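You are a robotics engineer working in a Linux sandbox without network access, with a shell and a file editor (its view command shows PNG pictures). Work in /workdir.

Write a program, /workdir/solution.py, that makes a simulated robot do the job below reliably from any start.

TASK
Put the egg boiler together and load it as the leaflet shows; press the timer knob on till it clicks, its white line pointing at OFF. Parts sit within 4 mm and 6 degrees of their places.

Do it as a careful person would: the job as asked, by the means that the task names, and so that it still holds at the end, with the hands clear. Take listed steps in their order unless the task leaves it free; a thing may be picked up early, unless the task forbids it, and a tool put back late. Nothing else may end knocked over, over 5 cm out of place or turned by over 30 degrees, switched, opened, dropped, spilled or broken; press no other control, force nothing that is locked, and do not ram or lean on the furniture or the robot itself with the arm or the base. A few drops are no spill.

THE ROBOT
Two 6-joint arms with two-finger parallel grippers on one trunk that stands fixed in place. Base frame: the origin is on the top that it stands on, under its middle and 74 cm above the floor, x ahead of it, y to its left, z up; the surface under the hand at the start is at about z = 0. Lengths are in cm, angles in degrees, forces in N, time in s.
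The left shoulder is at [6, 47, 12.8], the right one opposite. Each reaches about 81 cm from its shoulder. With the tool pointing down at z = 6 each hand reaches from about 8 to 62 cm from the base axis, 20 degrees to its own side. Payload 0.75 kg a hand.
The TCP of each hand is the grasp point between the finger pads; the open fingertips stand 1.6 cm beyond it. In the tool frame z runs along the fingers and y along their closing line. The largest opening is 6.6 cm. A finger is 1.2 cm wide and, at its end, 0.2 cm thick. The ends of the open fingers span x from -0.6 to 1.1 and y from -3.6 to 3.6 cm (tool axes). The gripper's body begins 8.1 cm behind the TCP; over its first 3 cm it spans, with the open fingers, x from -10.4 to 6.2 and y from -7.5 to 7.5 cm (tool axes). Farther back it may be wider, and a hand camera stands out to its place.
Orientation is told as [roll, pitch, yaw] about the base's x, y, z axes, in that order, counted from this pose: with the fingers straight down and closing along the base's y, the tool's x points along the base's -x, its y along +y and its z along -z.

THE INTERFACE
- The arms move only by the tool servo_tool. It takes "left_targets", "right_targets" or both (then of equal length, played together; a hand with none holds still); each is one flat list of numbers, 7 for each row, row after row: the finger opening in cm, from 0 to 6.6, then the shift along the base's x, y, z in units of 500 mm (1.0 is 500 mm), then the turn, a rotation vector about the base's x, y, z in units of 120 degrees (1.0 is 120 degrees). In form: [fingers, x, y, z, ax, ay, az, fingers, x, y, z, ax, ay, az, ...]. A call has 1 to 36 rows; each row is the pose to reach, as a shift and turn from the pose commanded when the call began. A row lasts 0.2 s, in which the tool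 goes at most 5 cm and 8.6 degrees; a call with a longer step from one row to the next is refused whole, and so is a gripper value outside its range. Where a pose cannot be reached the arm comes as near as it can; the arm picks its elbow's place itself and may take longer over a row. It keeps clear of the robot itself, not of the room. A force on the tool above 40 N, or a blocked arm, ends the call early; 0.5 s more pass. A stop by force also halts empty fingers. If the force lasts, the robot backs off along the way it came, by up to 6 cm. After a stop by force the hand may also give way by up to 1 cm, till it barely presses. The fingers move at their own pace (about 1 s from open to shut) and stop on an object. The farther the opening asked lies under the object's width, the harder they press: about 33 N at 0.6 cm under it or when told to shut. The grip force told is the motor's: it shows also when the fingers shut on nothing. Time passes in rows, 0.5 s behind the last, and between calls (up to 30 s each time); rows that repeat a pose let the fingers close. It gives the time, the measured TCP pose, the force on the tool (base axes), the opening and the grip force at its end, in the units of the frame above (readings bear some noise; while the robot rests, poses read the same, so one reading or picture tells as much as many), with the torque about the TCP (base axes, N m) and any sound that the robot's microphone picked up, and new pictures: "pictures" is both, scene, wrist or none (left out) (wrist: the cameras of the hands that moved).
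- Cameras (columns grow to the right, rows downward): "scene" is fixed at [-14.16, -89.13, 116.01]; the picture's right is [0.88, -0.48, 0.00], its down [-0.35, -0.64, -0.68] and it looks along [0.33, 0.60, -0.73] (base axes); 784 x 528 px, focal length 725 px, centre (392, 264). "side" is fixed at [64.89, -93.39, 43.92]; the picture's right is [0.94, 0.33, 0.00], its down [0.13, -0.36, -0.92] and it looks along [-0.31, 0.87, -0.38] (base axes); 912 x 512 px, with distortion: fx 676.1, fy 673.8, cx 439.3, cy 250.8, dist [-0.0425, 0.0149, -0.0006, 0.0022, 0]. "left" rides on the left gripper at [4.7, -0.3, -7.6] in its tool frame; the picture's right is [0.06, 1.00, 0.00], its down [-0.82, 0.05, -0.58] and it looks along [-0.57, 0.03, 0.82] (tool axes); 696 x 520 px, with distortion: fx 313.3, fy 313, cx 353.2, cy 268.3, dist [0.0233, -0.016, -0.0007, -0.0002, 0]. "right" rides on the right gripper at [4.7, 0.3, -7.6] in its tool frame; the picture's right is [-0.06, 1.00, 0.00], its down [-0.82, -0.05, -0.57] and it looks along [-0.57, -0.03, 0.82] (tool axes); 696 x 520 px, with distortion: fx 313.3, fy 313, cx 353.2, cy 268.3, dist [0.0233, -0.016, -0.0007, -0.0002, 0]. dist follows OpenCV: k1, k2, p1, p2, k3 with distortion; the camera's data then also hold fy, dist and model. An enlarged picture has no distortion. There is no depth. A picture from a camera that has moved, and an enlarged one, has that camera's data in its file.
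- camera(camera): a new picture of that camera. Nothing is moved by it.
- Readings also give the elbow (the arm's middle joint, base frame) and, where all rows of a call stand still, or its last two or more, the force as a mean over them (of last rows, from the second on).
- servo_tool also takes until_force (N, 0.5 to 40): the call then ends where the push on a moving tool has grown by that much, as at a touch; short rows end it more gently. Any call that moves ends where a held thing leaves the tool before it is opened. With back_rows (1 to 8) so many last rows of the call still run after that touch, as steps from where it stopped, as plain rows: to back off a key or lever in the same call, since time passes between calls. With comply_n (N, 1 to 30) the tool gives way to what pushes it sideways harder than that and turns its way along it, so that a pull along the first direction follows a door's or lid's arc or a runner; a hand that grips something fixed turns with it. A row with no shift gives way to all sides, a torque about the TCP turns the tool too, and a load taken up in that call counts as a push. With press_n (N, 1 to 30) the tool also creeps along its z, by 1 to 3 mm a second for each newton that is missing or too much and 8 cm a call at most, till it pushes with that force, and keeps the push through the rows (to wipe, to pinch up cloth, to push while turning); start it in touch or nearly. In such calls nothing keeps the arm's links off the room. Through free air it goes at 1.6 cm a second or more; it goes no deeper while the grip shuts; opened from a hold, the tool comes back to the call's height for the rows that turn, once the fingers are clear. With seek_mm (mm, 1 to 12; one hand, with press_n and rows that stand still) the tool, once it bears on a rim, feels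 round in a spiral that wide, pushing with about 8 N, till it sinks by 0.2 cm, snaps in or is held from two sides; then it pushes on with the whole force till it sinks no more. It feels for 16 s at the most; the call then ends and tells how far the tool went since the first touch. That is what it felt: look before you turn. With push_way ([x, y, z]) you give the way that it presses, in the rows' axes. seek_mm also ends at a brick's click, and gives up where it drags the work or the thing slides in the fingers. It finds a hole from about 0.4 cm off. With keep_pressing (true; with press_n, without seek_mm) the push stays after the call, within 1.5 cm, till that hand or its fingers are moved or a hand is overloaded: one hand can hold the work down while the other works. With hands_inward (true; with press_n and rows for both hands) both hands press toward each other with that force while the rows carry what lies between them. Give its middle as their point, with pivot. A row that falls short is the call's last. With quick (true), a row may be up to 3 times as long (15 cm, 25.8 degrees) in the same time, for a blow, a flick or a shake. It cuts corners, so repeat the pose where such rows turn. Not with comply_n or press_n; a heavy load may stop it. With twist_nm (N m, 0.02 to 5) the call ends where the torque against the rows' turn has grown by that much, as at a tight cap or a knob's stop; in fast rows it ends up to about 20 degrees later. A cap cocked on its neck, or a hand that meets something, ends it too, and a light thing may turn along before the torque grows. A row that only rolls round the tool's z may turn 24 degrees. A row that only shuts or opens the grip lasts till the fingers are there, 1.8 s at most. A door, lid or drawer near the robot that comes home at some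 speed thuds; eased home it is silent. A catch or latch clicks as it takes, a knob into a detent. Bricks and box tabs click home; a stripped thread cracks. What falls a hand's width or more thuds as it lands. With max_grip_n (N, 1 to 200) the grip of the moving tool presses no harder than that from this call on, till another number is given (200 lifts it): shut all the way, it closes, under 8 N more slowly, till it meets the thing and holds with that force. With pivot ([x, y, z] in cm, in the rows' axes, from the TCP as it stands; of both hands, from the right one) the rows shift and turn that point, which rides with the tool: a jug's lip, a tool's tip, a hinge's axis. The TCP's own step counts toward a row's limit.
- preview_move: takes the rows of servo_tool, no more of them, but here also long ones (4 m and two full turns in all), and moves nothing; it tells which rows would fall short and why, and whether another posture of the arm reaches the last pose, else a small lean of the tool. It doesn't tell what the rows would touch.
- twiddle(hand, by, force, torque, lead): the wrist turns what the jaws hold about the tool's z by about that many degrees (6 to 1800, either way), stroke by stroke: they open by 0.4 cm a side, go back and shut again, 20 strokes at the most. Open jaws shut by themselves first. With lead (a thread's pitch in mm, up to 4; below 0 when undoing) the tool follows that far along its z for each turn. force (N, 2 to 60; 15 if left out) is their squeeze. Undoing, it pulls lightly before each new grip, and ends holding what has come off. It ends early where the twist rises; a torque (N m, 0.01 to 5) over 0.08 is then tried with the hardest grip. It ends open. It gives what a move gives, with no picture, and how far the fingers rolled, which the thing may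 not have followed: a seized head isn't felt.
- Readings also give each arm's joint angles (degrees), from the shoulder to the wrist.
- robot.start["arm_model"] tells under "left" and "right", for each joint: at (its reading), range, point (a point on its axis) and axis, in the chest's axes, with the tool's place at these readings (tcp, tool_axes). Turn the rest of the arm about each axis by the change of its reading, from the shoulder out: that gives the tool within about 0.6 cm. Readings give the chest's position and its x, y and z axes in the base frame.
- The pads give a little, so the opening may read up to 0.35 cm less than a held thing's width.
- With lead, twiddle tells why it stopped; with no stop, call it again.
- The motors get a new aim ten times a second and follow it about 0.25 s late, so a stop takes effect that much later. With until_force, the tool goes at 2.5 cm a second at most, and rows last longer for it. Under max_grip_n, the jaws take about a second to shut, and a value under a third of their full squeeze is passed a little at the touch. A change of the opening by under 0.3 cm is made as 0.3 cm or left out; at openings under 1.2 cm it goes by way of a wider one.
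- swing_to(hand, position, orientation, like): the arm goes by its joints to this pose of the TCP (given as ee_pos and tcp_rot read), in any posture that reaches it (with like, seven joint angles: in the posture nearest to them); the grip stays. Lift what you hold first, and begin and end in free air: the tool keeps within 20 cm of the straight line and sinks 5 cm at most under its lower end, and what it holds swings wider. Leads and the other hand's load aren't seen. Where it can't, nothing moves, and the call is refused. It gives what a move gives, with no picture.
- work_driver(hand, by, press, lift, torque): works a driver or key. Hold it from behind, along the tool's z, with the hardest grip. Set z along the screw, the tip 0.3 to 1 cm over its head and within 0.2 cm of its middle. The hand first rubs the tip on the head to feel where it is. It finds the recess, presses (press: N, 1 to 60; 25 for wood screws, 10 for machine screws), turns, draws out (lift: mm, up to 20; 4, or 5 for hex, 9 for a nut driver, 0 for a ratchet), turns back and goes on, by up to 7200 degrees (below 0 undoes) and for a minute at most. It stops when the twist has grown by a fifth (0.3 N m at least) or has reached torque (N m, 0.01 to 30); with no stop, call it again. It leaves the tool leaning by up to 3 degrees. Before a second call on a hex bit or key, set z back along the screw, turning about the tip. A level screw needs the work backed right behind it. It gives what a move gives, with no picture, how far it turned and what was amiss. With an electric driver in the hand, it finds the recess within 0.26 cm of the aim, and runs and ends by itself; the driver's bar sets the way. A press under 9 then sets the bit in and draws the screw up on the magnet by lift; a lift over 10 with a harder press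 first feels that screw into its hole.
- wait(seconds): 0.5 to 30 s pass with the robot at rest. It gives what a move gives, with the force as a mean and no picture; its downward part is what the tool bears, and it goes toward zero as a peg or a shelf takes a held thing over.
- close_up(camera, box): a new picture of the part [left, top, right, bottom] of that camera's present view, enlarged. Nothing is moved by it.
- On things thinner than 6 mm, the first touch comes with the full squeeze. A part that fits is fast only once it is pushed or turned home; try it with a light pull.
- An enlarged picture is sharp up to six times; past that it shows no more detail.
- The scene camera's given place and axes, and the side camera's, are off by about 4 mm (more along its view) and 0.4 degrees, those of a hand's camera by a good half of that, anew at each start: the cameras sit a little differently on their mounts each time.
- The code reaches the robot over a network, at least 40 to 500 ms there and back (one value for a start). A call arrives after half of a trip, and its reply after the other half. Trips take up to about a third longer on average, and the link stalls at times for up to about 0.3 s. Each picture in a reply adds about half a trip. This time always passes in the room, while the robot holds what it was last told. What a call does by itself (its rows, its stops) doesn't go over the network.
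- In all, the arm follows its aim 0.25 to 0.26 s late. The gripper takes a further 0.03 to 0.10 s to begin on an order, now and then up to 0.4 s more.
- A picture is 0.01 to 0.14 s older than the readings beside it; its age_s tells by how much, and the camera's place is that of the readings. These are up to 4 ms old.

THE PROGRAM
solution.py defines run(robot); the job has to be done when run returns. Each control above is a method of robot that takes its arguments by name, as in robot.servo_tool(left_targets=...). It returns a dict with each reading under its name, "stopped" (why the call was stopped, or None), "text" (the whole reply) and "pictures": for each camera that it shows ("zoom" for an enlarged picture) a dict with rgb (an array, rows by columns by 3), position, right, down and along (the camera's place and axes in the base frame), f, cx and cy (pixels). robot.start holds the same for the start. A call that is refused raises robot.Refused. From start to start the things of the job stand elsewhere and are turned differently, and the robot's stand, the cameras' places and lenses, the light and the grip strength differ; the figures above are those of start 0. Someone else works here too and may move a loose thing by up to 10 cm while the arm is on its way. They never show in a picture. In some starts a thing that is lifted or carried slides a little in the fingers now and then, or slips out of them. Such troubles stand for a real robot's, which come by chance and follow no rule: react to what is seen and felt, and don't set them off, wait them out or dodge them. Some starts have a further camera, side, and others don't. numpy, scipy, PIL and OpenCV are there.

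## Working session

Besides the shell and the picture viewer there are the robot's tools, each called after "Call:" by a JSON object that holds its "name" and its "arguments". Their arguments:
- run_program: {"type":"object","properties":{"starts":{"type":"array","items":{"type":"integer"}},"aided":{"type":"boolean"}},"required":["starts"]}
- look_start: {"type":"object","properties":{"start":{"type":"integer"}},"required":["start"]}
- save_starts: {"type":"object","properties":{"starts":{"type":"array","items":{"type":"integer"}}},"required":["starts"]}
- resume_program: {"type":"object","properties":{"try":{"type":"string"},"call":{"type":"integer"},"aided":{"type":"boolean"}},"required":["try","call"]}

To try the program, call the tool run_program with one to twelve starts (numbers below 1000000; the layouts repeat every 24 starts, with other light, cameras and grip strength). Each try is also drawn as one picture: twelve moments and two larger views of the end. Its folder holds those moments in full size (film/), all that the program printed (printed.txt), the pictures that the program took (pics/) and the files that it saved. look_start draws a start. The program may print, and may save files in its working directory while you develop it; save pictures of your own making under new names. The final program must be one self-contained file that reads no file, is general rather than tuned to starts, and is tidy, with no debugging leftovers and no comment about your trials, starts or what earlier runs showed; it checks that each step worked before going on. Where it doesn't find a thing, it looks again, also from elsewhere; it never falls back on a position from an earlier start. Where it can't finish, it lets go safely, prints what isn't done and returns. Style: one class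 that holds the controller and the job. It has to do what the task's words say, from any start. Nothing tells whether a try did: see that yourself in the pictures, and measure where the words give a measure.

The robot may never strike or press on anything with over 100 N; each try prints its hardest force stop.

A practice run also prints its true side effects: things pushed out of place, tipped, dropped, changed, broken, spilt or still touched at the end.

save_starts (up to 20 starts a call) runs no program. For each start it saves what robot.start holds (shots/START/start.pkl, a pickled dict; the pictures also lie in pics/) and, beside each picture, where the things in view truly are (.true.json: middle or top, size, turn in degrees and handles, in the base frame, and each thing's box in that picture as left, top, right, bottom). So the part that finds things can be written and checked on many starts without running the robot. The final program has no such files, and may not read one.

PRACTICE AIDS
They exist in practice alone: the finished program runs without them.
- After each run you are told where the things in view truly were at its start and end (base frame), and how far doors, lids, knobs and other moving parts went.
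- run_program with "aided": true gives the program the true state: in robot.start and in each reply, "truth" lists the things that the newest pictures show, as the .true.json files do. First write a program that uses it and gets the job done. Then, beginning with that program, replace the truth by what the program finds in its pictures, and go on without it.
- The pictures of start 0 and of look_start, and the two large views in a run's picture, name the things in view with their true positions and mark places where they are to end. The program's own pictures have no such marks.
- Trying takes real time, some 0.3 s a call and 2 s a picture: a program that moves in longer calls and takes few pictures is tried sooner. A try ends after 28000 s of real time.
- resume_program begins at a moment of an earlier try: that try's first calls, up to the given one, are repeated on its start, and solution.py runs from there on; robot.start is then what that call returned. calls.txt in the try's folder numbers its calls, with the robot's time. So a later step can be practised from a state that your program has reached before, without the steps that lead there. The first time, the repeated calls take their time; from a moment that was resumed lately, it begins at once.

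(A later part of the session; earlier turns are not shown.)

```bash
cd /workdir; sed -n 800,1130p core.py
```

```text
                         turns[:count] / (120 * DEG)]
            self.note(self.robot.servo_tool(**{hand + "_targets": rows.ravel().tolist()}, **options))
            poses = poses[count:]
            if self.reading["stopped"] or norm((self.chain(hand, self.joints[hand])[-1] - poses[0])[:3, 3]) > 4:
                self.slack[hand] = np.zeros(6)
                return False
        self.slack[hand] = np.clip(aims[-1] - self.joints[hand], -self.play, self.play)
        return True

    def paced(self, hand, waypoints, pace):
        """Rows along a line of joint waypoints, at most `pace` cm apart and eased at both ends."""
        line = np.concatenate([np.linspace(a, b, 12, endpoint=False) for a, b in zip(waypoints, waypoints[1:])]
                              + [waypoints[-1:]])
        poses = self.chain(hand, line)[-1]
        length = np.r_[0, np.cumsum(np.maximum.reduce([
            norm(np.diff(poses[:, :3, 3], axis=0)) / pace, norm(turn_of(poses[1:] @ inv(poses[:-1]))) / (7 * DEG),
            np.abs(np.diff(line, axis=0)).max(1) / (9 * DEG)]) + 1e-9)]
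        count = int(length[-1]) + (3 if length[-1] > 1 else 1)
        speed = np.minimum(1, np.minimum(np.arange(1, count + 1), np.arange(count, 0, -1)) / 3 + .1)
        marks = np.cumsum(speed) / speed.sum() * length[-1]
        return np.transpose([np.interp(marks, length, column) for column in line.T])

    def straight(self, hand, start, end):
        """Joint waypoints along a straight line of the tool."""
        share = np.linspace(0, 1, 7)[:, None]
        poses = rigid(turn=share * turn_of(end @ inv(start))) @ start
        poses[:, :3, 3] = start[:3, 3] + share * (end - start)[:3, 3]
        return self.solve(hand, poses)

    def viewpoint(self, hand, target, span, slant=0., swing=0.):
        """The tool pose that shows the target from `span` away in the part of the picture that the
        fingers leave free, as near as may be to this slant from upright and swing from the arm's heading."""
        heading = np.arctan2(*(target - self.shoulder[hand])[1::-1])
        slants, swings = (a.ravel() for a in np.meshgrid(np.arange(0, 76, 5) * DEG, np.arange(-90, 91, 15) * DEG))
        poses = (rigid(target) @ about(2, heading + swings) @ about(1, np.pi - slants) @ along(2, -span)
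                 @ about(1, 15 * DEG) @ rigid(-self.local[hand + " camera"][:3, 3]))
        cost = self.strain(hand, poses) + 3 * np.abs(slants - slant) + np.abs(swings - swing)
        return poses[cost.argmin()]

    def clearance(self, points, ignore=()):
        """The distance from points to the nearest thing that stands on the table, up to 3 cm."""
        x, y, z = np.moveaxis(points, -1, 0)
        gap = np.minimum(3, np.maximum(.8 * (55.5 + .72 * z - x), np.abs(y) - 30))  # the leaflet's room
        gap = np.minimum(gap, np.hypot(x, y) - 7)  # the trunk
        for shoulder in self.shoulder.values():
            span = norm(points[..., :2] - shoulder[:2])
            gap = np.minimum(gap, np.minimum(span - 4.5, np.maximum(span - 6.6, z - 8.2)))
        for name in self.known():
            model = SHAPES[kind_of(name)]
            if name not in ignore and not self.carried(name):
                near = norm(points - self.middle(name)) < model["radius"] + 3
                if near.any():
                    local, own = moved(inv(self.pose(name)), points[near]), 3
                    for body in model["solids"]:
                        if body["kind"] != "mark":
                            own = (np.maximum(own, -distance(body, local)) if body["kind"] == "hole"
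                                   else np.minimum(own, distance(body, local)))
                    gap[near] = np.minimum(gap[near], own)
        return gap

    def room(self, poses, opening, ignore=()):
        """The gripper's clearance at these tool poses. Only its fingertips may come near the boards."""
        cloud = gripper_cloud(opening)
        points = moved(poses, cloud)
        floor = np.interp(cloud[:, 2], (-3, 0, 1.6), (2.4, .3, -.5))
        return np.minimum(self.clearance(points, ignore), points[..., 2] - floor).min(-1)

    def held(self, hand):
        return next((name for name in self.known() if self.parent[name] == hand), None)

    def raised(self, hand, poses, lifts):
        """Joint readings for these poses when lifted, drawn in as far as the arm's reach needs."""
        poses = along(2, lifts) @ poses
        wrist = moved(poses, np.array([[0, 0, -self.links[2]]]))[:, 0] - self.shoulder[hand]
        return np.clip(self.solve(hand, rigid(-wrist * np.maximum(1 - 58 / norm(wrist), 0)[:, None]) @ poses),
                       *self.limits.T)

    def foot_gap(self, hand, poses):
        """How far the gripper stays, as the arm reads it, from the zone round its foot that the robot keeps out of."""
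        points = moved(self.chain(hand, self.solve(hand, poses))[-1], gripper_cloud(6.6)) - self.shoulder[hand] * (1, 1, 0)
        return norm(np.maximum(np.abs(points) - (3.2, 2.4, 3.9), 0)).min(-1) - 8.3

    def berth(self, hand, poses):
        """The clearance of the gripper and its load at these poses, and the height of their lowest point."""
        load, other = self.held(hand), moved(self.pose(other_of(hand)), np.array([(0, 0, -4), (-2, 0, -11), (0, 0, -20)]))
        opening = GRIPS[kind_of(load)].width if load else self.opening[hand]
        points, gaps = moved(poses, gripper_cloud(opening)), np.minimum(self.room(poses, opening), self.foot_gap(hand, poses) + 1)
        if load:
            carried = moved(poses @ self.local[load], SHAPES[kind_of(load)]["hull"])
            points, gaps = np.hstack([points, carried]), np.minimum(gaps, self.clearance(carried).min(1))
        return np.minimum(gaps, norm(points[:, ::5, None] - other).min((1, 2)) - 8), points[..., 2].min(1)

    def tool_poses(self, hand, readings):
        return self.chain(hand, readings + self.offset[hand])[-1] @ self.local[hand]

    def low_way(self, hand, T):
        """Joint waypoints that go round things rather than over them, low over the table where there is room."""
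        shift = (T - self.pose(hand))[:3, 3]
        line = self.tool_poses(hand, np.linspace(self.joints[hand], self.solve(hand, T), int(norm(shift) / 3.5) + 2))
        sides, heights = (a.reshape(-1, 1) for a in np.meshgrid(np.arange(-18, 19, 3), (3.8, 6, 8.5, 11, 13.5)))
        offsets = sides * unit(np.cross(shift, (0, 0, 1))) + heights * (0, 0, 1)
        stations = [rigid(offsets - (0, 0, lowest)) @ middle for middle, lowest in zip(line, self.berth(hand, line)[1])]
        trails, totals = line[None, :1], np.zeros(1)
        for poses in stations[1:] + [T[None]]:
            steps = totals + (norm(poses[:, None, :3, 3] - trails[:, -1, :3, 3]) / 5.5) ** 4
            gaps, lowest = self.berth(hand, poses)
            totals = steps.min(1) + self.strain(hand, poses) + 5 * np.maximum(2.8 - gaps, 0) ** 2 + 2 * (lowest > 4)
            trails = np.concatenate([trails[steps.argmin(1)], poses[:, None]], axis=1)
        return np.clip(self.solve(hand, trails[0]), *self.limits.T)

    def ways(self, hand, T):
        """Yields joint waypoints to a pose, the lowest first, with the clearance and the height to keep between
        their ends. An egg is carried low; all else passes over whatever may have been moved unseen."""
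        if kind_of(self.held(hand) or "") == "egg":
            yield self.low_way(hand, T), 1.5, 3
        for lifts in sorted(((a, b) for a in (0, 3, 7, 12, 20) for b in (0, 3, 7, 12, 20)), key=sum):
            raised = self.raised(hand, np.array([self.pose(hand), T]), lifts)[np.array(lifts) > 0]
            yield np.array([self.joints[hand], *raised, self.solve(hand, T)]), 2, 11

    def way(self, hand, T):
        """The first of the ways that clears everything, or else the one that comes nearest to that."""
        best = -np.inf, None
        for waypoints, margin, height in self.ways(hand, T):
            poses = self.tool_poses(hand, np.r_[waypoints[:1], self.paced(hand, waypoints, 1.5)])
            (gaps, lowest), from_ends = self.berth(hand, poses), poses[:, None, :3, 3] - poses[[0, -1], :3, 3]
            wanted = np.minimum(margin, (np.minimum(gaps[[0, -1]], 1) - .2 + .25 * norm(from_ends)).min(1))
            floor = np.minimum(height, (lowest[[0, -1]] - .5 + .5 * norm(from_ends[..., :2])).min(1))
            spare = min((gaps - wanted).min(), (lowest - floor).min() / 4)
            if spare > best[0] + .05:
                best = spare, waypoints
            if spare >= 0:
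                break
        return best[1]

    def drive(self, hand, waypoints, pace, rest=1):
        through = self.follow(hand, self.paced(hand, waypoints, pace), rest)
        if self.reading["stopped"]:
            raise Setback(f"the {hand} arm was stopped: {self.reading['stopped']}")
        return through

    def travel(self, hand, T, pace=4):
        """Go to a pose by the joints; an arm that falls short on the way sets out again from there."""
        for _ in range(3):
            if self.drive(hand, self.way(hand, T), pace, 2):
                break

    def glide(self, hand, T, tolerance=.12, tries=5, pace=1.2):
        """Go a short way straight to a pose, and correct what is left until the tool is within the tolerance.
        Gives up, with False, where the tool comes to bear on something."""
        if self.miss(hand, T) > 7:
            raise Setback(f"the {hand} hand is not where it should be")
        for _ in range(tries):
            if self.miss(hand, T) > tolerance:
                self.drive(hand, self.straight(hand, self.pose(hand), T), pace)
                if self.reading[hand + "_force"][2] > 11 and self.pose(hand)[2, 3] > T[2, 3] + .1:
                    return False
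        return True

    def miss(self, hand, T):
        """How far the fingers, or the middle of what they hold, are from where they would be at T."""
        load, now = self.held(hand), self.pose(hand)
        point = self.local[load][:, 3] if load else np.array([0, 0, 1, 1])
        return max(norm(((now - T) @ point)[:3] * (1, 1, .6)), 3 * norm(turn_of(inv(T) @ now)))

    def fingers(self, hand, opening, force=200):
        self.opening[hand] = opening
        self.follow(hand, [self.joints[hand]], rest=2, max_grip_n=force)
        return self.reading[hand + "_gripper_width"]

    def park(self, hand):
        side = np.sign(self.shoulder[hand][1])
        T = rigid(self.shoulder[hand] + (20, -4 * side, 15)) @ about(2, -.2 * side) @ about(1, np.pi)
        if self.miss(hand, T) > 3:
            self.travel(hand, T)

    # ------------------------------------------------------------ planning

    def places(self, name):
        """The free places for the part. The one that it is at comes first, then the farthest from the
        arm, which would be hard to fill later."""
        support, places = SEATS[kind_of(name)]
        at = {n: self.pose(n)[:3, 3] for n in self.known() if kind_of(n) == kind_of(name)}
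        side = np.sign(sum(point[1] for n, point in at.items() if n not in self.done))
        shoulder = self.shoulder["left" if side > 0 else "right"]
        return sorted((p for p in moved(self.pose(support), np.array(places, float))
                       if all(norm(p - point) > 2 for n, point in at.items() if n != name)),
                      key=lambda p: (norm(p - at.get(name, 0)) > 2, -norm(p - shoulder)))

    def drift(self, kind, place):
        """How far the play of the parts under it has carried a place aside."""
        base = self.pose("base")
        offsets = moved(inv(base), place[None])[:, :2] - np.array(SEATS[kind][1])[:, :2]
        return base[:3, :2] @ offsets[norm(offsets).argmin()]

    def seats(self, name, place):
        """The poses in which the part may end at that place."""
        turns = SHAPES[kind_of(name)]["turns"] or 36
        poses = self.pose("base") @ about(2, np.arange(turns) * 2 * np.pi / turns)
        poses[:, :3, 3] = place
        return poses

    def stops(self, name):
        """Poses in which the part can be set down to be gripped anew: an egg leaning in a hole of its
        rack, the knob turned round where it stands or before the base, where both hands reach it."""
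        T, turns = self.pose(name), about(2, np.arange(0, 360, 20) * DEG)
        if kind_of(name) == "egg":
            leans = DEG * np.array([25, 45, 65, 90])
            leans = leans[(leans < max(lean_of(T) - 15 * DEG, 26 * DEG)) | (lean_of(T) > 75 * DEG)]
            tilted = along(0, -.5 * np.sin(1.75 * leans)) @ about(1, -leans) @ about(2, -np.arctan2(T[2, 1], T[2, 0]))
            return (rigid(self.places(name))[:, None, None] @ turns[:, None] @ tilted).reshape(-1, 4, 4)
        spots = [T[:3, 3]]
        if name == "knob":
            front = self.pose("base")[:3, 3] + [(-18, 0, 0), (-18, 4, 0), (-18, -4, 0)]
            spots += list(front[self.clearance(front + (0, 0, 1.5), [name]) > 2.5])
        return (rigid(spots)[:, None] @ turns).reshape(-1, 4, 4)

    def grasps(self, name, T):
        """Tool poses in the frame of a part that rests at T, and how much each is disliked. The fingers close
        on the level; so they may take a lying egg askew or by its ends."""
        grip = GRIPS[kind_of(name)]
        frame = along(2, grip.z)
        if kind_of(name) == "egg":
            frame = inv(T) @ rigid((T @ frame)[:3, 3]) @ about(2, np.arctan2(T[1, 2], T[0, 2]))
        leans = np.linspace(-1, 1, 25)
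        swing, lean, side = (a.ravel() for a in np.meshgrid(
            np.arange(0, 360, 10) * DEG, leans * (1 + np.abs(leans)) / 2 * grip.lean * DEG, np.unique([grip.r, -grip.r])))
        poses = frame @ about(2, swing) @ along(1, side) @ about(1, np.pi - lean) @ rigid((-.35, 0, grip.reach - 1.6))
        skew = np.abs(poses[:, 2, 1])
        dislike = 12 * np.minimum(skew, .55) ** 2
        for tried in self.tried:
            apart = norm(turn_of(T @ poses @ inv(tried))) / .4 + norm((T @ poses - tried)[:, :3, 3]) / 4
            dislike += 3 * np.exp(-apart ** 2)
        keep = (skew < .55) | (skew > .93)
        return poses[keep], dislike[keep]

    def awkwardness(self, hand, poses, above, behind):
        """The cost of gripping or letting go at these poses, and of the ways there from above and behind."""
        ways = sum(self.strain(hand, way, True) for way in (along(2, above) @ poses, poses @ along(2, -behind)))
        return self.strain(hand, poses) + .3 * ways + lean_of(poses @ about(1, np.pi)) ** 2 / 2 + 15 * poses[..., 2, 1] ** 2

    def crowding(self, hand, name, T, opening):
        """The cost of a tool pose's nearness to other things, also on the ways there from behind and from above."""
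        key = hand, opening, (T * 50).round().astype(int).tobytes()
        if key not in self.gaps:
            gap = self.foot_gap(hand, T) / 1.3
            if gap > -.1:
                gap = min(gap, self.room(T @ along(2, [0, -2, -5]), opening, [name]).min())
            if gap > -.1:
                gap = min(gap, self.room(along(2, [0, 1, 2, 3, 4]) @ T, .93 * GRIPS[kind_of(name)].width, [name]).min())
            self.gaps[key] = 4 * max(1 - gap, 0) ** 2 + 15 * max(.1 - gap, 0) if gap > -.1 else np.inf
        return self.gaps[key]

    def plans(self, name, T, goals, hands=HANDS, limit=20):
        """Yields (cost, hand, index of the goal, grasp) that take the part from T to a goal, the best first.
        Without T the part is in the hand already."""
        grip, ready = GRIPS[kind_of(name)], []
        grasps, dislike = (inv(self.local[name])[None], 0) if T is None else self.grasps(name, T)
        places = goals[:, None] @ grasps
        cost = np.array([dislike + self.awkwardness(hand, places, grip.above, 4)
                         + (0 if T is None else self.awkwardness(hand, T @ grasps, 3, 6)) for hand in hands])
        for h, goal, grasp in zip(*np.unravel_index(np.argsort(cost, axis=None)[:(cost < limit).sum()], cost.shape)):
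            total = cost[h, goal, grasp]
            while ready and ready[0][0] <= total:
                *best, index = heapq.heappop(ready)
                yield *best, grasps[index]
            if T is not None:
                total += self.crowding(hands[h], name, T @ grasps[grasp], grip.come)
            if total < limit:
                total += self.crowding(hands[h], name, places[goal, grasp], grip.go)
            if total < limit:
                heapq.heappush(ready, (total, hands[h], goal, grasp))
        yield from ((*best, grasps[index]) for *best, index in sorted(ready))

    def deepened(self, name, hand, grasp, goal):
        """The grasp pushed on as far as there is room, so that it still holds if the part slides a little."""
        grip = GRIPS[kind_of(name)]
        depths = np.linspace(0, grip.deeper, 7)
        grasps = grasp @ along(2, depths)
        costs = [max(self.crowding(hand, name, self.pose(name) @ deeper, grip.come),
                     self.crowding(hand, name, goal @ deeper, grip.go)) for deeper in grasps]
        return grasps[np.argmin(costs - 6 * depths)]

    def route(self, name):
        """The next move for the part: (hand, grasp, stop), with no stop where it goes straight to its seat."""
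        seats, stops, self.gaps, weighed = self.seats(name, self.places(name)[0]), self.stops(name), {}, {}
        (least, hand, k, grasp), stop = next(self.plans(name, self.pose(name), seats), (np.inf, None, 0, None)), None
        awkward = least > 4 and not self.fast(name)
        for cost, first_hand, j, first_grasp in self.plans(name, self.pose(name), stops) if awkward else ():
            if cost + 3 > least or np.isfinite(list(weighed.values())).sum() > 7:
                break
            if j not in weighed:
                onward = self.seats(name, stops[j, :3, 3]) if kind_of(name) == "egg" else seats
                weighed[j] = next(self.plans(name, stops[j], onward, limit=14), (np.inf,))[0]
                if cost + weighed[j] + 2 < least:
                    least, hand, grasp, stop = cost + weighed[j] + 2, first_hand, first_grasp, stops[j]
        if not hand:
            raise Setback(f"no grasp brings the {name} to its place")
        return hand, self.deepened(name, hand, grasp, seats[k] if stop is None else stop), stop

    # ------------------------------------------------------------ the job

    def scan(self, camera):
        """Track the loose parts in a whole picture, and search it for those that are missing."""
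        view = self.picture(camera)
        for name in sorted(PARTS, key=lambda n: (n not in self.local, "rack" not in n)):
            if name not in self.local:
                if name != "dish" or "base" in self.local:  # the base's bare floor looks like the dish
                    self.discover(view, name)
            elif name in self.known() and not self.parent[name] and self.shown(view, name) > .9:
                before = self.snapshot()
                seen = self.look(camera, name) if kind_of(name) == "egg" else self.track(view, name)
                if seen == 0 and not self.discover(view, name):
                    self.restore(before)

    def survey(self):
        """Look the table over with both hands, which also calibrates them; each time from other sides."""
        turn, self.surveys = (0, 30, -30)[self.surveys % 3], self.surveys + 1
        for hand in HANDS:
            self.park(hand)
        for hand in HANDS:
            side = np.sign(self.shoulder[hand][1])
            for x, y, slant, swing in ((37, 0, 25, 15), (27, 22, 5, 0), (23, 38, 0, 45), (46, 36, 15, -45),
                                       (44, 16, 25, 0), (50, 2, 35, -45)):
                self.travel(hand, self.viewpoint(hand, np.array([x, y * side, 0]), 38, (slant + abs(turn) / 2) * DEG,
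                                                 (swing + turn) * side * DEG))
                if y == 0 and not turn:
                    self.find_fingers(hand)
                self.scan(hand)
            self.park(hand)

    def locate(self, name):
```

```bash
cd /workdir; sed -n 1130,1440p core.py; cat ed.py
```

```text
    def locate(self, name):
        """Find a part anew: from above its last place and from two sides, then all over the table."""
        if name in self.known():
            near = self.middle(name)
            hand = min(HANDS, key=lambda h: norm(self.pose(h)[:3, 3] - near) + norm(self.shoulder[h] - near))
            near[2] = min(near[2], 6 * (norm(near[:2] - self.middle("base")[:2]) < 12))
            self.forget(name)
            for slant, swing in ((10, 0), (30, 45), (30, -45)):
                self.travel(hand, self.viewpoint(hand, near, 38, slant * DEG, swing * DEG))
                if self.discover(self.picture(hand), name):
                    return
        self.survey()
        if name not in self.local:
            raise Setback(f"the {name} is nowhere to be seen")

    def watch(self, like, *names):
        """Track parts like this one, and what they are to rest on, with both hands' cameras. Gives for
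        each how well the better picture shows it."""
        support = SEATS[kind_of(like)][0]
        seen = dict.fromkeys(("base", support, *names), 0)
        self.unsettle(support, .01 if support == "base" else .06)
        for hand in HANDS:
            view = self.picture(hand, self.hull(*seen))
            seen = {name: max(best, view and self.track(view, name) or 0) for name, best in seen.items()}
        return seen

    def look_out(self, hand, target, span, slant):
        T = self.viewpoint(hand, target + (0, 0, 2), span, slant * DEG)
        if self.miss(hand, T) > 4:
            self.travel(hand, T)

    def stand_by(self, hand, name, goal):
        """Have the other hand watch the boiler, or keep out of the way if this one's goal is on its side."""
        support, places = SEATS[kind_of(name)]
        middle = moved(self.pose(support), np.array(places, float)).mean(0)
        if (goal[1, 3] - middle[1]) * np.sign(self.shoulder[hand][1]) > -7:
            self.look_out(other_of(hand), middle, 36, 55)
        else:
            self.park(other_of(hand))

    def approach(self, name):
        """Bring a hand before the part, planning anew until a close look bears the plan out."""
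        for _ in range(5):
            hand, grasp, stop = self.route(name)
            self.hand, planned = hand, self.pose(name)
            self.tried.append(planned @ grasp)
            self.stand_by(hand, name, planned)
            self.travel(hand, planned @ grasp @ along(2, -6))
            self.unsettle(name, .1)
            if not self.look(hand, name):
                self.locate(name)
            elif norm(turn_of(inv(planned) @ self.pose(name))) < 8 * DEG and norm((planned - self.pose(name))[:3, 3]) < 1.5:
                return hand, grasp, stop
            else:
                self.tried.pop()
        raise Setback(f"the {name} is not seen from close by")

    def gripping(self, hand, name):
        over = self.reading[hand + "_gripper_width"] - GRIPS[kind_of(name)].width
        return -.6 < over < (1.7 if kind_of(name) == "egg" else .6)

    def pick(self, name, hand, grasp):
        """Take the part up with this grasp and learn how it lies in the fingers."""
        grip = GRIPS[kind_of(name)]
        self.opening[hand] = grip.come
        self.begun.add(name)
        self.glide(hand, self.pose(name) @ grasp @ along(2, -2.5), .25)
        self.unsettle(name, .05)
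        if not self.look(hand, name):
            raise Setback(f"the {name} is not where it was")
        self.glide(hand, self.pose(name) @ grasp)
        if self.miss(hand, self.pose(name) @ grasp) > .5:
            raise Setback(f"the hand does not get to the {name}")
        self.fingers(hand, 0, grip.force)
        if not self.gripping(hand, name):
            raise Setback(f"the fingers missed the {name}")
        tool, T = self.pose(hand), self.pose(name)
        self.source = tool, self.hull(name)[:, 2].min()
        T = tool @ along(1, -(inv(tool) @ T @ grasp)[1, 3]) @ inv(tool) @ T
        self.put(name, T, hand, (1.5 if name == "knob" else 3) * DEG, .15, grasp[:3, 3])
        self.votes.pop(name, None)
        if not self.fast(name):
            self.glide(hand, along(2, 3) @ self.pose(hand), 1)
        self.look(hand, name)

    def place(self, name, hand, stop):
        """Carry the held part to its seat, or to a stop on the way there, and let go of it."""
        kind, self.gaps = kind_of(name), {}
        grip, support, place = GRIPS[kind], SEATS[kind][0], self.places(name)[0]
        if stop is None:  # the part's own play makes up for some of its place's drift
            goals = self.seats(name, place - self.drift(kind, place) * (0 if kind == "egg" else .4))
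        else:
            goals = stop[None]
        plan = next(self.plans(name, None, along(2, .3) @ goals, [hand]), None)
        if not plan:
            raise Setback(f"the {name} cannot be brought to its place")
        seat, pressed = inv(self.pose(support)) @ goals[plan[2]], name == "knob" and stop is None
        hover, tolerance = (0, .07) if kind in ("egg", "knob") else (.15, .15)

        def aim(height, aside=(0, 0)):
            return rigid((*aside, height)) @ self.pose(support) @ seat @ inv(self.local[name])

        def check():
            """Tells how far the part's highest corner is over its place."""
            self.unsettle(name, .05)
            seen = self.watch(name, name)
            if not seen[name] or not self.gripping(hand, name):
                raise Setback(f"the {name} is not seen in the fingers")
            if not seen["base"] and not seen[support]:
                raise Setback("the boiler is not where it was")
            return (self.hull(name) - moved(self.pose(support) @ seat, SHAPES[kind]["hull"]))[:, 2].max()

        def lower(aside):
            free = self.glide(hand, aim(grip.enters + 1), .3, 1, .6)
            check()
            if not (free and self.glide(hand, aim(grip.enters, aside), .1, 5, .6)):
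                raise Setback(f"something is in the way of the {name}")
            self.glide(hand, aim(max(hover, .1), aside), 0, 1, .6)
            if pressed:
                self.press(hand, aim(0, aside), 7)
            return check() < .45 + hover + .1 * (kind == "egg")

        if not self.fast(name):
            self.travel(hand, aim(grip.above), grip.pace)
            self.stand_by(hand, name, goals[plan[2]])
            check()
            if not any(lower(aside) for aside in PROBES):
                raise Setback(f"the {name} does not go in")
        self.glide(hand, aim(hover), tolerance, 2 if hover else 4, .6)
        self.put(name, self.pose(support) @ seat, support, 2 * DEG, (.2, .2, .1))
        if kind == "egg":
            self.put(name, self.pose(name), support, (.1, .1, .01), .06 if stop is None else .3, (0, 0, -.65))
            self.votes[name] = 6. * (AXES @ self.pose(name)[:3, 2] < .9)
        self.let_go(hand, max(grip.go, self.reading[hand + "_gripper_width"] + .5))

    def press(self, hand, T, force):
        """Push straight down at the pose T with about this force, and ease off again. Each joint is aimed
        as far beyond as its softness needs, so that nothing is pushed sideways."""
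        q = self.solve(hand, T)
        frames = self.chain(hand, q)
        tip = moved(frames[-1], TIP[None])[0]
        levers = np.array([np.cross(F[:3, axis], tip - F[:3, 3])[2] for F, axis in zip(frames, JOINT_AXES)])
        shares = np.r_[np.linspace(0, 1, 7), 1, 1, 1, np.linspace(1, 0, 5)]
        self.follow(hand, q - shares[:, None] * force * levers / self.stiffness)

    def press_home(self):
        """Press on the knob's top with the shut fingers, as upright as the arm can, harder each time till it clicks."""
        top = moved(self.pose("knob"), np.array([[0, 0, 1.8]]))[0]
        leans, rolls = (a.ravel() for a in np.meshgrid(np.arange(0, 41, 4) * DEG, np.arange(0, 360, 15) * DEG))
        choices = []
        for hand in HANDS:
            heading = np.arctan2(*(top - self.shoulder[hand])[1::-1])
            poses = rigid(top) @ about(2, heading) @ about(1, np.pi - leans) @ about(2, rolls) @ rigid(-TIP)
            cost = (self.strain(hand, poses) + self.strain(hand, along(2, 4) @ poses, True) + 5 * leans ** 2
                    + 5 * np.abs(poses[:, 2, 0]) + 8 * np.maximum(1 - self.room(poses, 0, ["knob"]), 0) ** 2)
            choices.append((cost.min() + .3 * (hand != self.hand), hand, inv(self.pose("knob")) @ poses[cost.argmin()]))
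        _, self.hand, touch = min(choices)
        hand = self.hand
        self.stand_by(hand, "knob", self.pose("knob"))
        self.travel(hand, along(2, 4) @ self.pose("knob") @ touch)
        self.watch("knob", "knob")
        T = self.pose("knob") @ touch
        self.fingers(hand, 0)
        for force in (25, 35, 45, 55):
            if not self.clicked:
                self.glide(hand, along(2, .8) @ T, .15)
                self.glide(hand, along(2, .1) @ T, .15, 2, .6)
                self.press(hand, T, force)
        self.glide(hand, along(2, 3) @ T, 1)
        self.opening[hand] = 6.6

    def fast(self, name):
        """Whether this is the knob and has clicked on, so that it may be turned but not lifted."""
        return name == "knob" and self.clicked

    def loose(self, name):
        return name == "knob" and not self.clicked

    def let_go(self, hand, opening):
        self.fingers(hand, min(opening, 6.6))
        self.glide(hand, self.pose(hand) @ along(2, -4), 1, 2)
        self.opening[hand] = 6.6

    def put_back(self, hand):
        """After a setback, set down what is still held where it came from, and draw the hand back."""
        name = self.held(hand)
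        if name and self.gripping(hand, name) and not self.fast(name):
            T, level = self.source
            T = along(2, max(level - moved(T @ self.local[name], SHAPES[kind_of(name)]["hull"])[:, 2].min(), 0)) @ T
            if self.miss(hand, T) > 4:
                self.glide(hand, along(2, 3) @ self.pose(hand), 1, 1)
                self.stand_by(hand, name, T)
                self.travel(hand, along(2, 3) @ T, GRIPS[kind_of(name)].pace)
            with suppress(Setback):
                self.glide(hand, along(2, .2) @ T, .2, 2, .6)
        if name:
            self.put_loose(name, self.pose(name))
        if self.opening[hand] < 6.6:
            self.let_go(hand, GRIPS[kind_of(name)].come if name else self.reading[hand + "_gripper_width"] + 2)

    def move(self, name):
        """Bring the part to its place, or a step nearer to it, and see where it has come to rest."""
        hand, grasp, stop = self.approach(name)
        self.pick(name, hand, grasp)
        self.place(name, hand, stop)
        self.review(name, hand)
        if self.loose(name) and self.misfit(name) < .8:
            self.press_home()
            self.review(name, self.hand)

    def review(self, name, hand):
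        """Look at the boiler and the parts of this kind on it, from further sides if one doesn't show."""
        names = [n for n in self.known() if kind_of(n) == kind_of(name) and self.parent[n]]
        self.done -= set(names)
        for other in names:
            if other != name:
                self.loosen(other, (.03, .03, 0), .01, (0, 0, -.65))
        unseen, target = ["base", *names], np.mean([self.pose(n)[:3, 3] for n in names or ["base"]], 0)
        for span, slant in ((28, 30), (34, 55), (32, 5)):
            if unseen:
                self.look_out(hand, target, span, slant)
                seen = self.watch(name, *names)
                unseen = [n for n in unseen if seen[n] <= (n != "base") * (self.enough(n) + .1)]
        for other in unseen:
            self.locate(other)

    def recover(self, name):
        """After a setback, free the hand and see where the part, the boiler and its top layer are."""
        self.put_back(self.hand)
        if "base" not in self.local:
            self.locate("base")
        self.locate(name)
        self.review(name, self.hand)
        beneath = self.beneath(kind_of(name))
        if beneath and beneath[-1] != SEATS[kind_of(name)][0]:
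            self.done -= set(beneath)
            for other in beneath:
                self.unsettle(other, .3)
            self.review(beneath[-1], self.hand)

    def beneath(self, kind):
        """The parts put in last before this kind, with their rack, while they can still be got at."""
        before = kind_of(PARTS[PARTS.index(parts_of(kind)[0]) - 1])
        covered = any(self.parent.get(name) not in (None, *HANDS) for name in parts_of(kind))
        if before == "base" or covered and kind not in ("egg", "cup"):
            return []
        return [SEATS[before][0]] * (before in ("egg", "cup")) + parts_of(before)

    def misfit(self, name):
        """How far the part is from its place, on what it rests on and on the base, where 1 is the 4 mm
        or 6 degrees that are allowed. A rack's holes count too."""
        if name not in self.known() or self.parent[name] in (None, *HANDS):
            return np.inf
        kind, T, place = kind_of(name), self.pose(name), self.places(name)[0]
        seats = self.seats(name, place)
        turn = norm(turn_of(inv(T) @ seats)).min() if SHAPES[kind]["turns"] else lean_of(inv(seats[0]) @ T)
        off = self.middle(name) - moved(seats[0], SHAPES[kind]["middle"][None])[0]
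        offs = [off] + [off + self.drift(kind, place)] * (kind != "egg")
        if "rack" in name:
            load = name.split()[0]
            offs += [self.drift(load, hole) for hole in moved(T, np.array(SEATS[load][1]))]
        return max(norm(np.array(offs)).max() / .4, turn / (6 * DEG))

    def install(self, kind):
        """Seat all the parts of one kind, and again what has come out of place under them. The margin
        asked for shrinks with each further try. Eggs that lie come first, while there is room to raise them."""
        names, troubled, self.tried, surveys = parts_of(kind), None, [], self.surveys
        while True:
            for other in [] if troubled else self.beneath(kind):
                if self.misfit(other) > (1.3 if other == "ring" else 1) or self.loose(other):
                    self.install(kind_of(other))
                self.done.add(other)
            self.done -= set(names)
            self.done |= {n for n in names if self.misfit(n) < min(.55 + .1 * self.tries[n], .9) and not self.loose(n)}
            left = [n for n in names if n not in self.done]
            if not troubled and not left:
                return
            name = troubled or max(left, key=lambda n: 99 if n not in self.known() else
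                                   50 * (lean_of(self.pose(n)) > .3) - norm(self.middle(n) - self.middle("base")))
            self.tries[name] += 1
            if self.tries[name] > 12 or name not in self.known() and self.surveys > surveys + 2:
                self.done.discard(name)
                raise Setback(f"the {name} could not be seated")
            try:
                if troubled or name not in self.known():
                    self.recover(name)
                else:
                    self.move(name)
                troubled = None
            except Exception as setback:
                print(f"Trying again: {setback}.")
                troubled = name

    def assemble(self):
        for kind in SEATS:
            if not any(kind_of(name) == kind for name in self.done):
                self.install(kind)

    def run(self):
        for step in (self.survey, self.assemble, lambda: self.put_back(self.hand), *(partial(self.park, h) for h in HANDS)):
            try:
                step()
            except Exception as setback:
                print(f"Stopping: {setback}.")
        left = [name for name in PARTS[1:] if name not in self.done]
        print("Not in place: " + ", ".join(left) + "." if left else "The egg boiler is put together and loaded.")


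def run(robot):
    EggBoilerJob(robot).run()
"""tiny edit helpers: from ed import *; load('core.py'); rep(a,b); swap(start,end,new); store()"""
S={}
def load(f): S['f']=f; S['s']=open(f).read()
def rep(a,b,n=1):
    assert S['s'].count(a)==n,(a,S['s'].count(a)); S['s']=S['s'].replace(a,b)
def swap(start,end,new):
    s=S['s']; assert s.count(start)==1,(start,s.count(start)); i=s.index(start); k=s.index(end,i); S['s']=s[:i]+new+s[k:]
def store(): open(S['f'],'w').write(S['s'])
```

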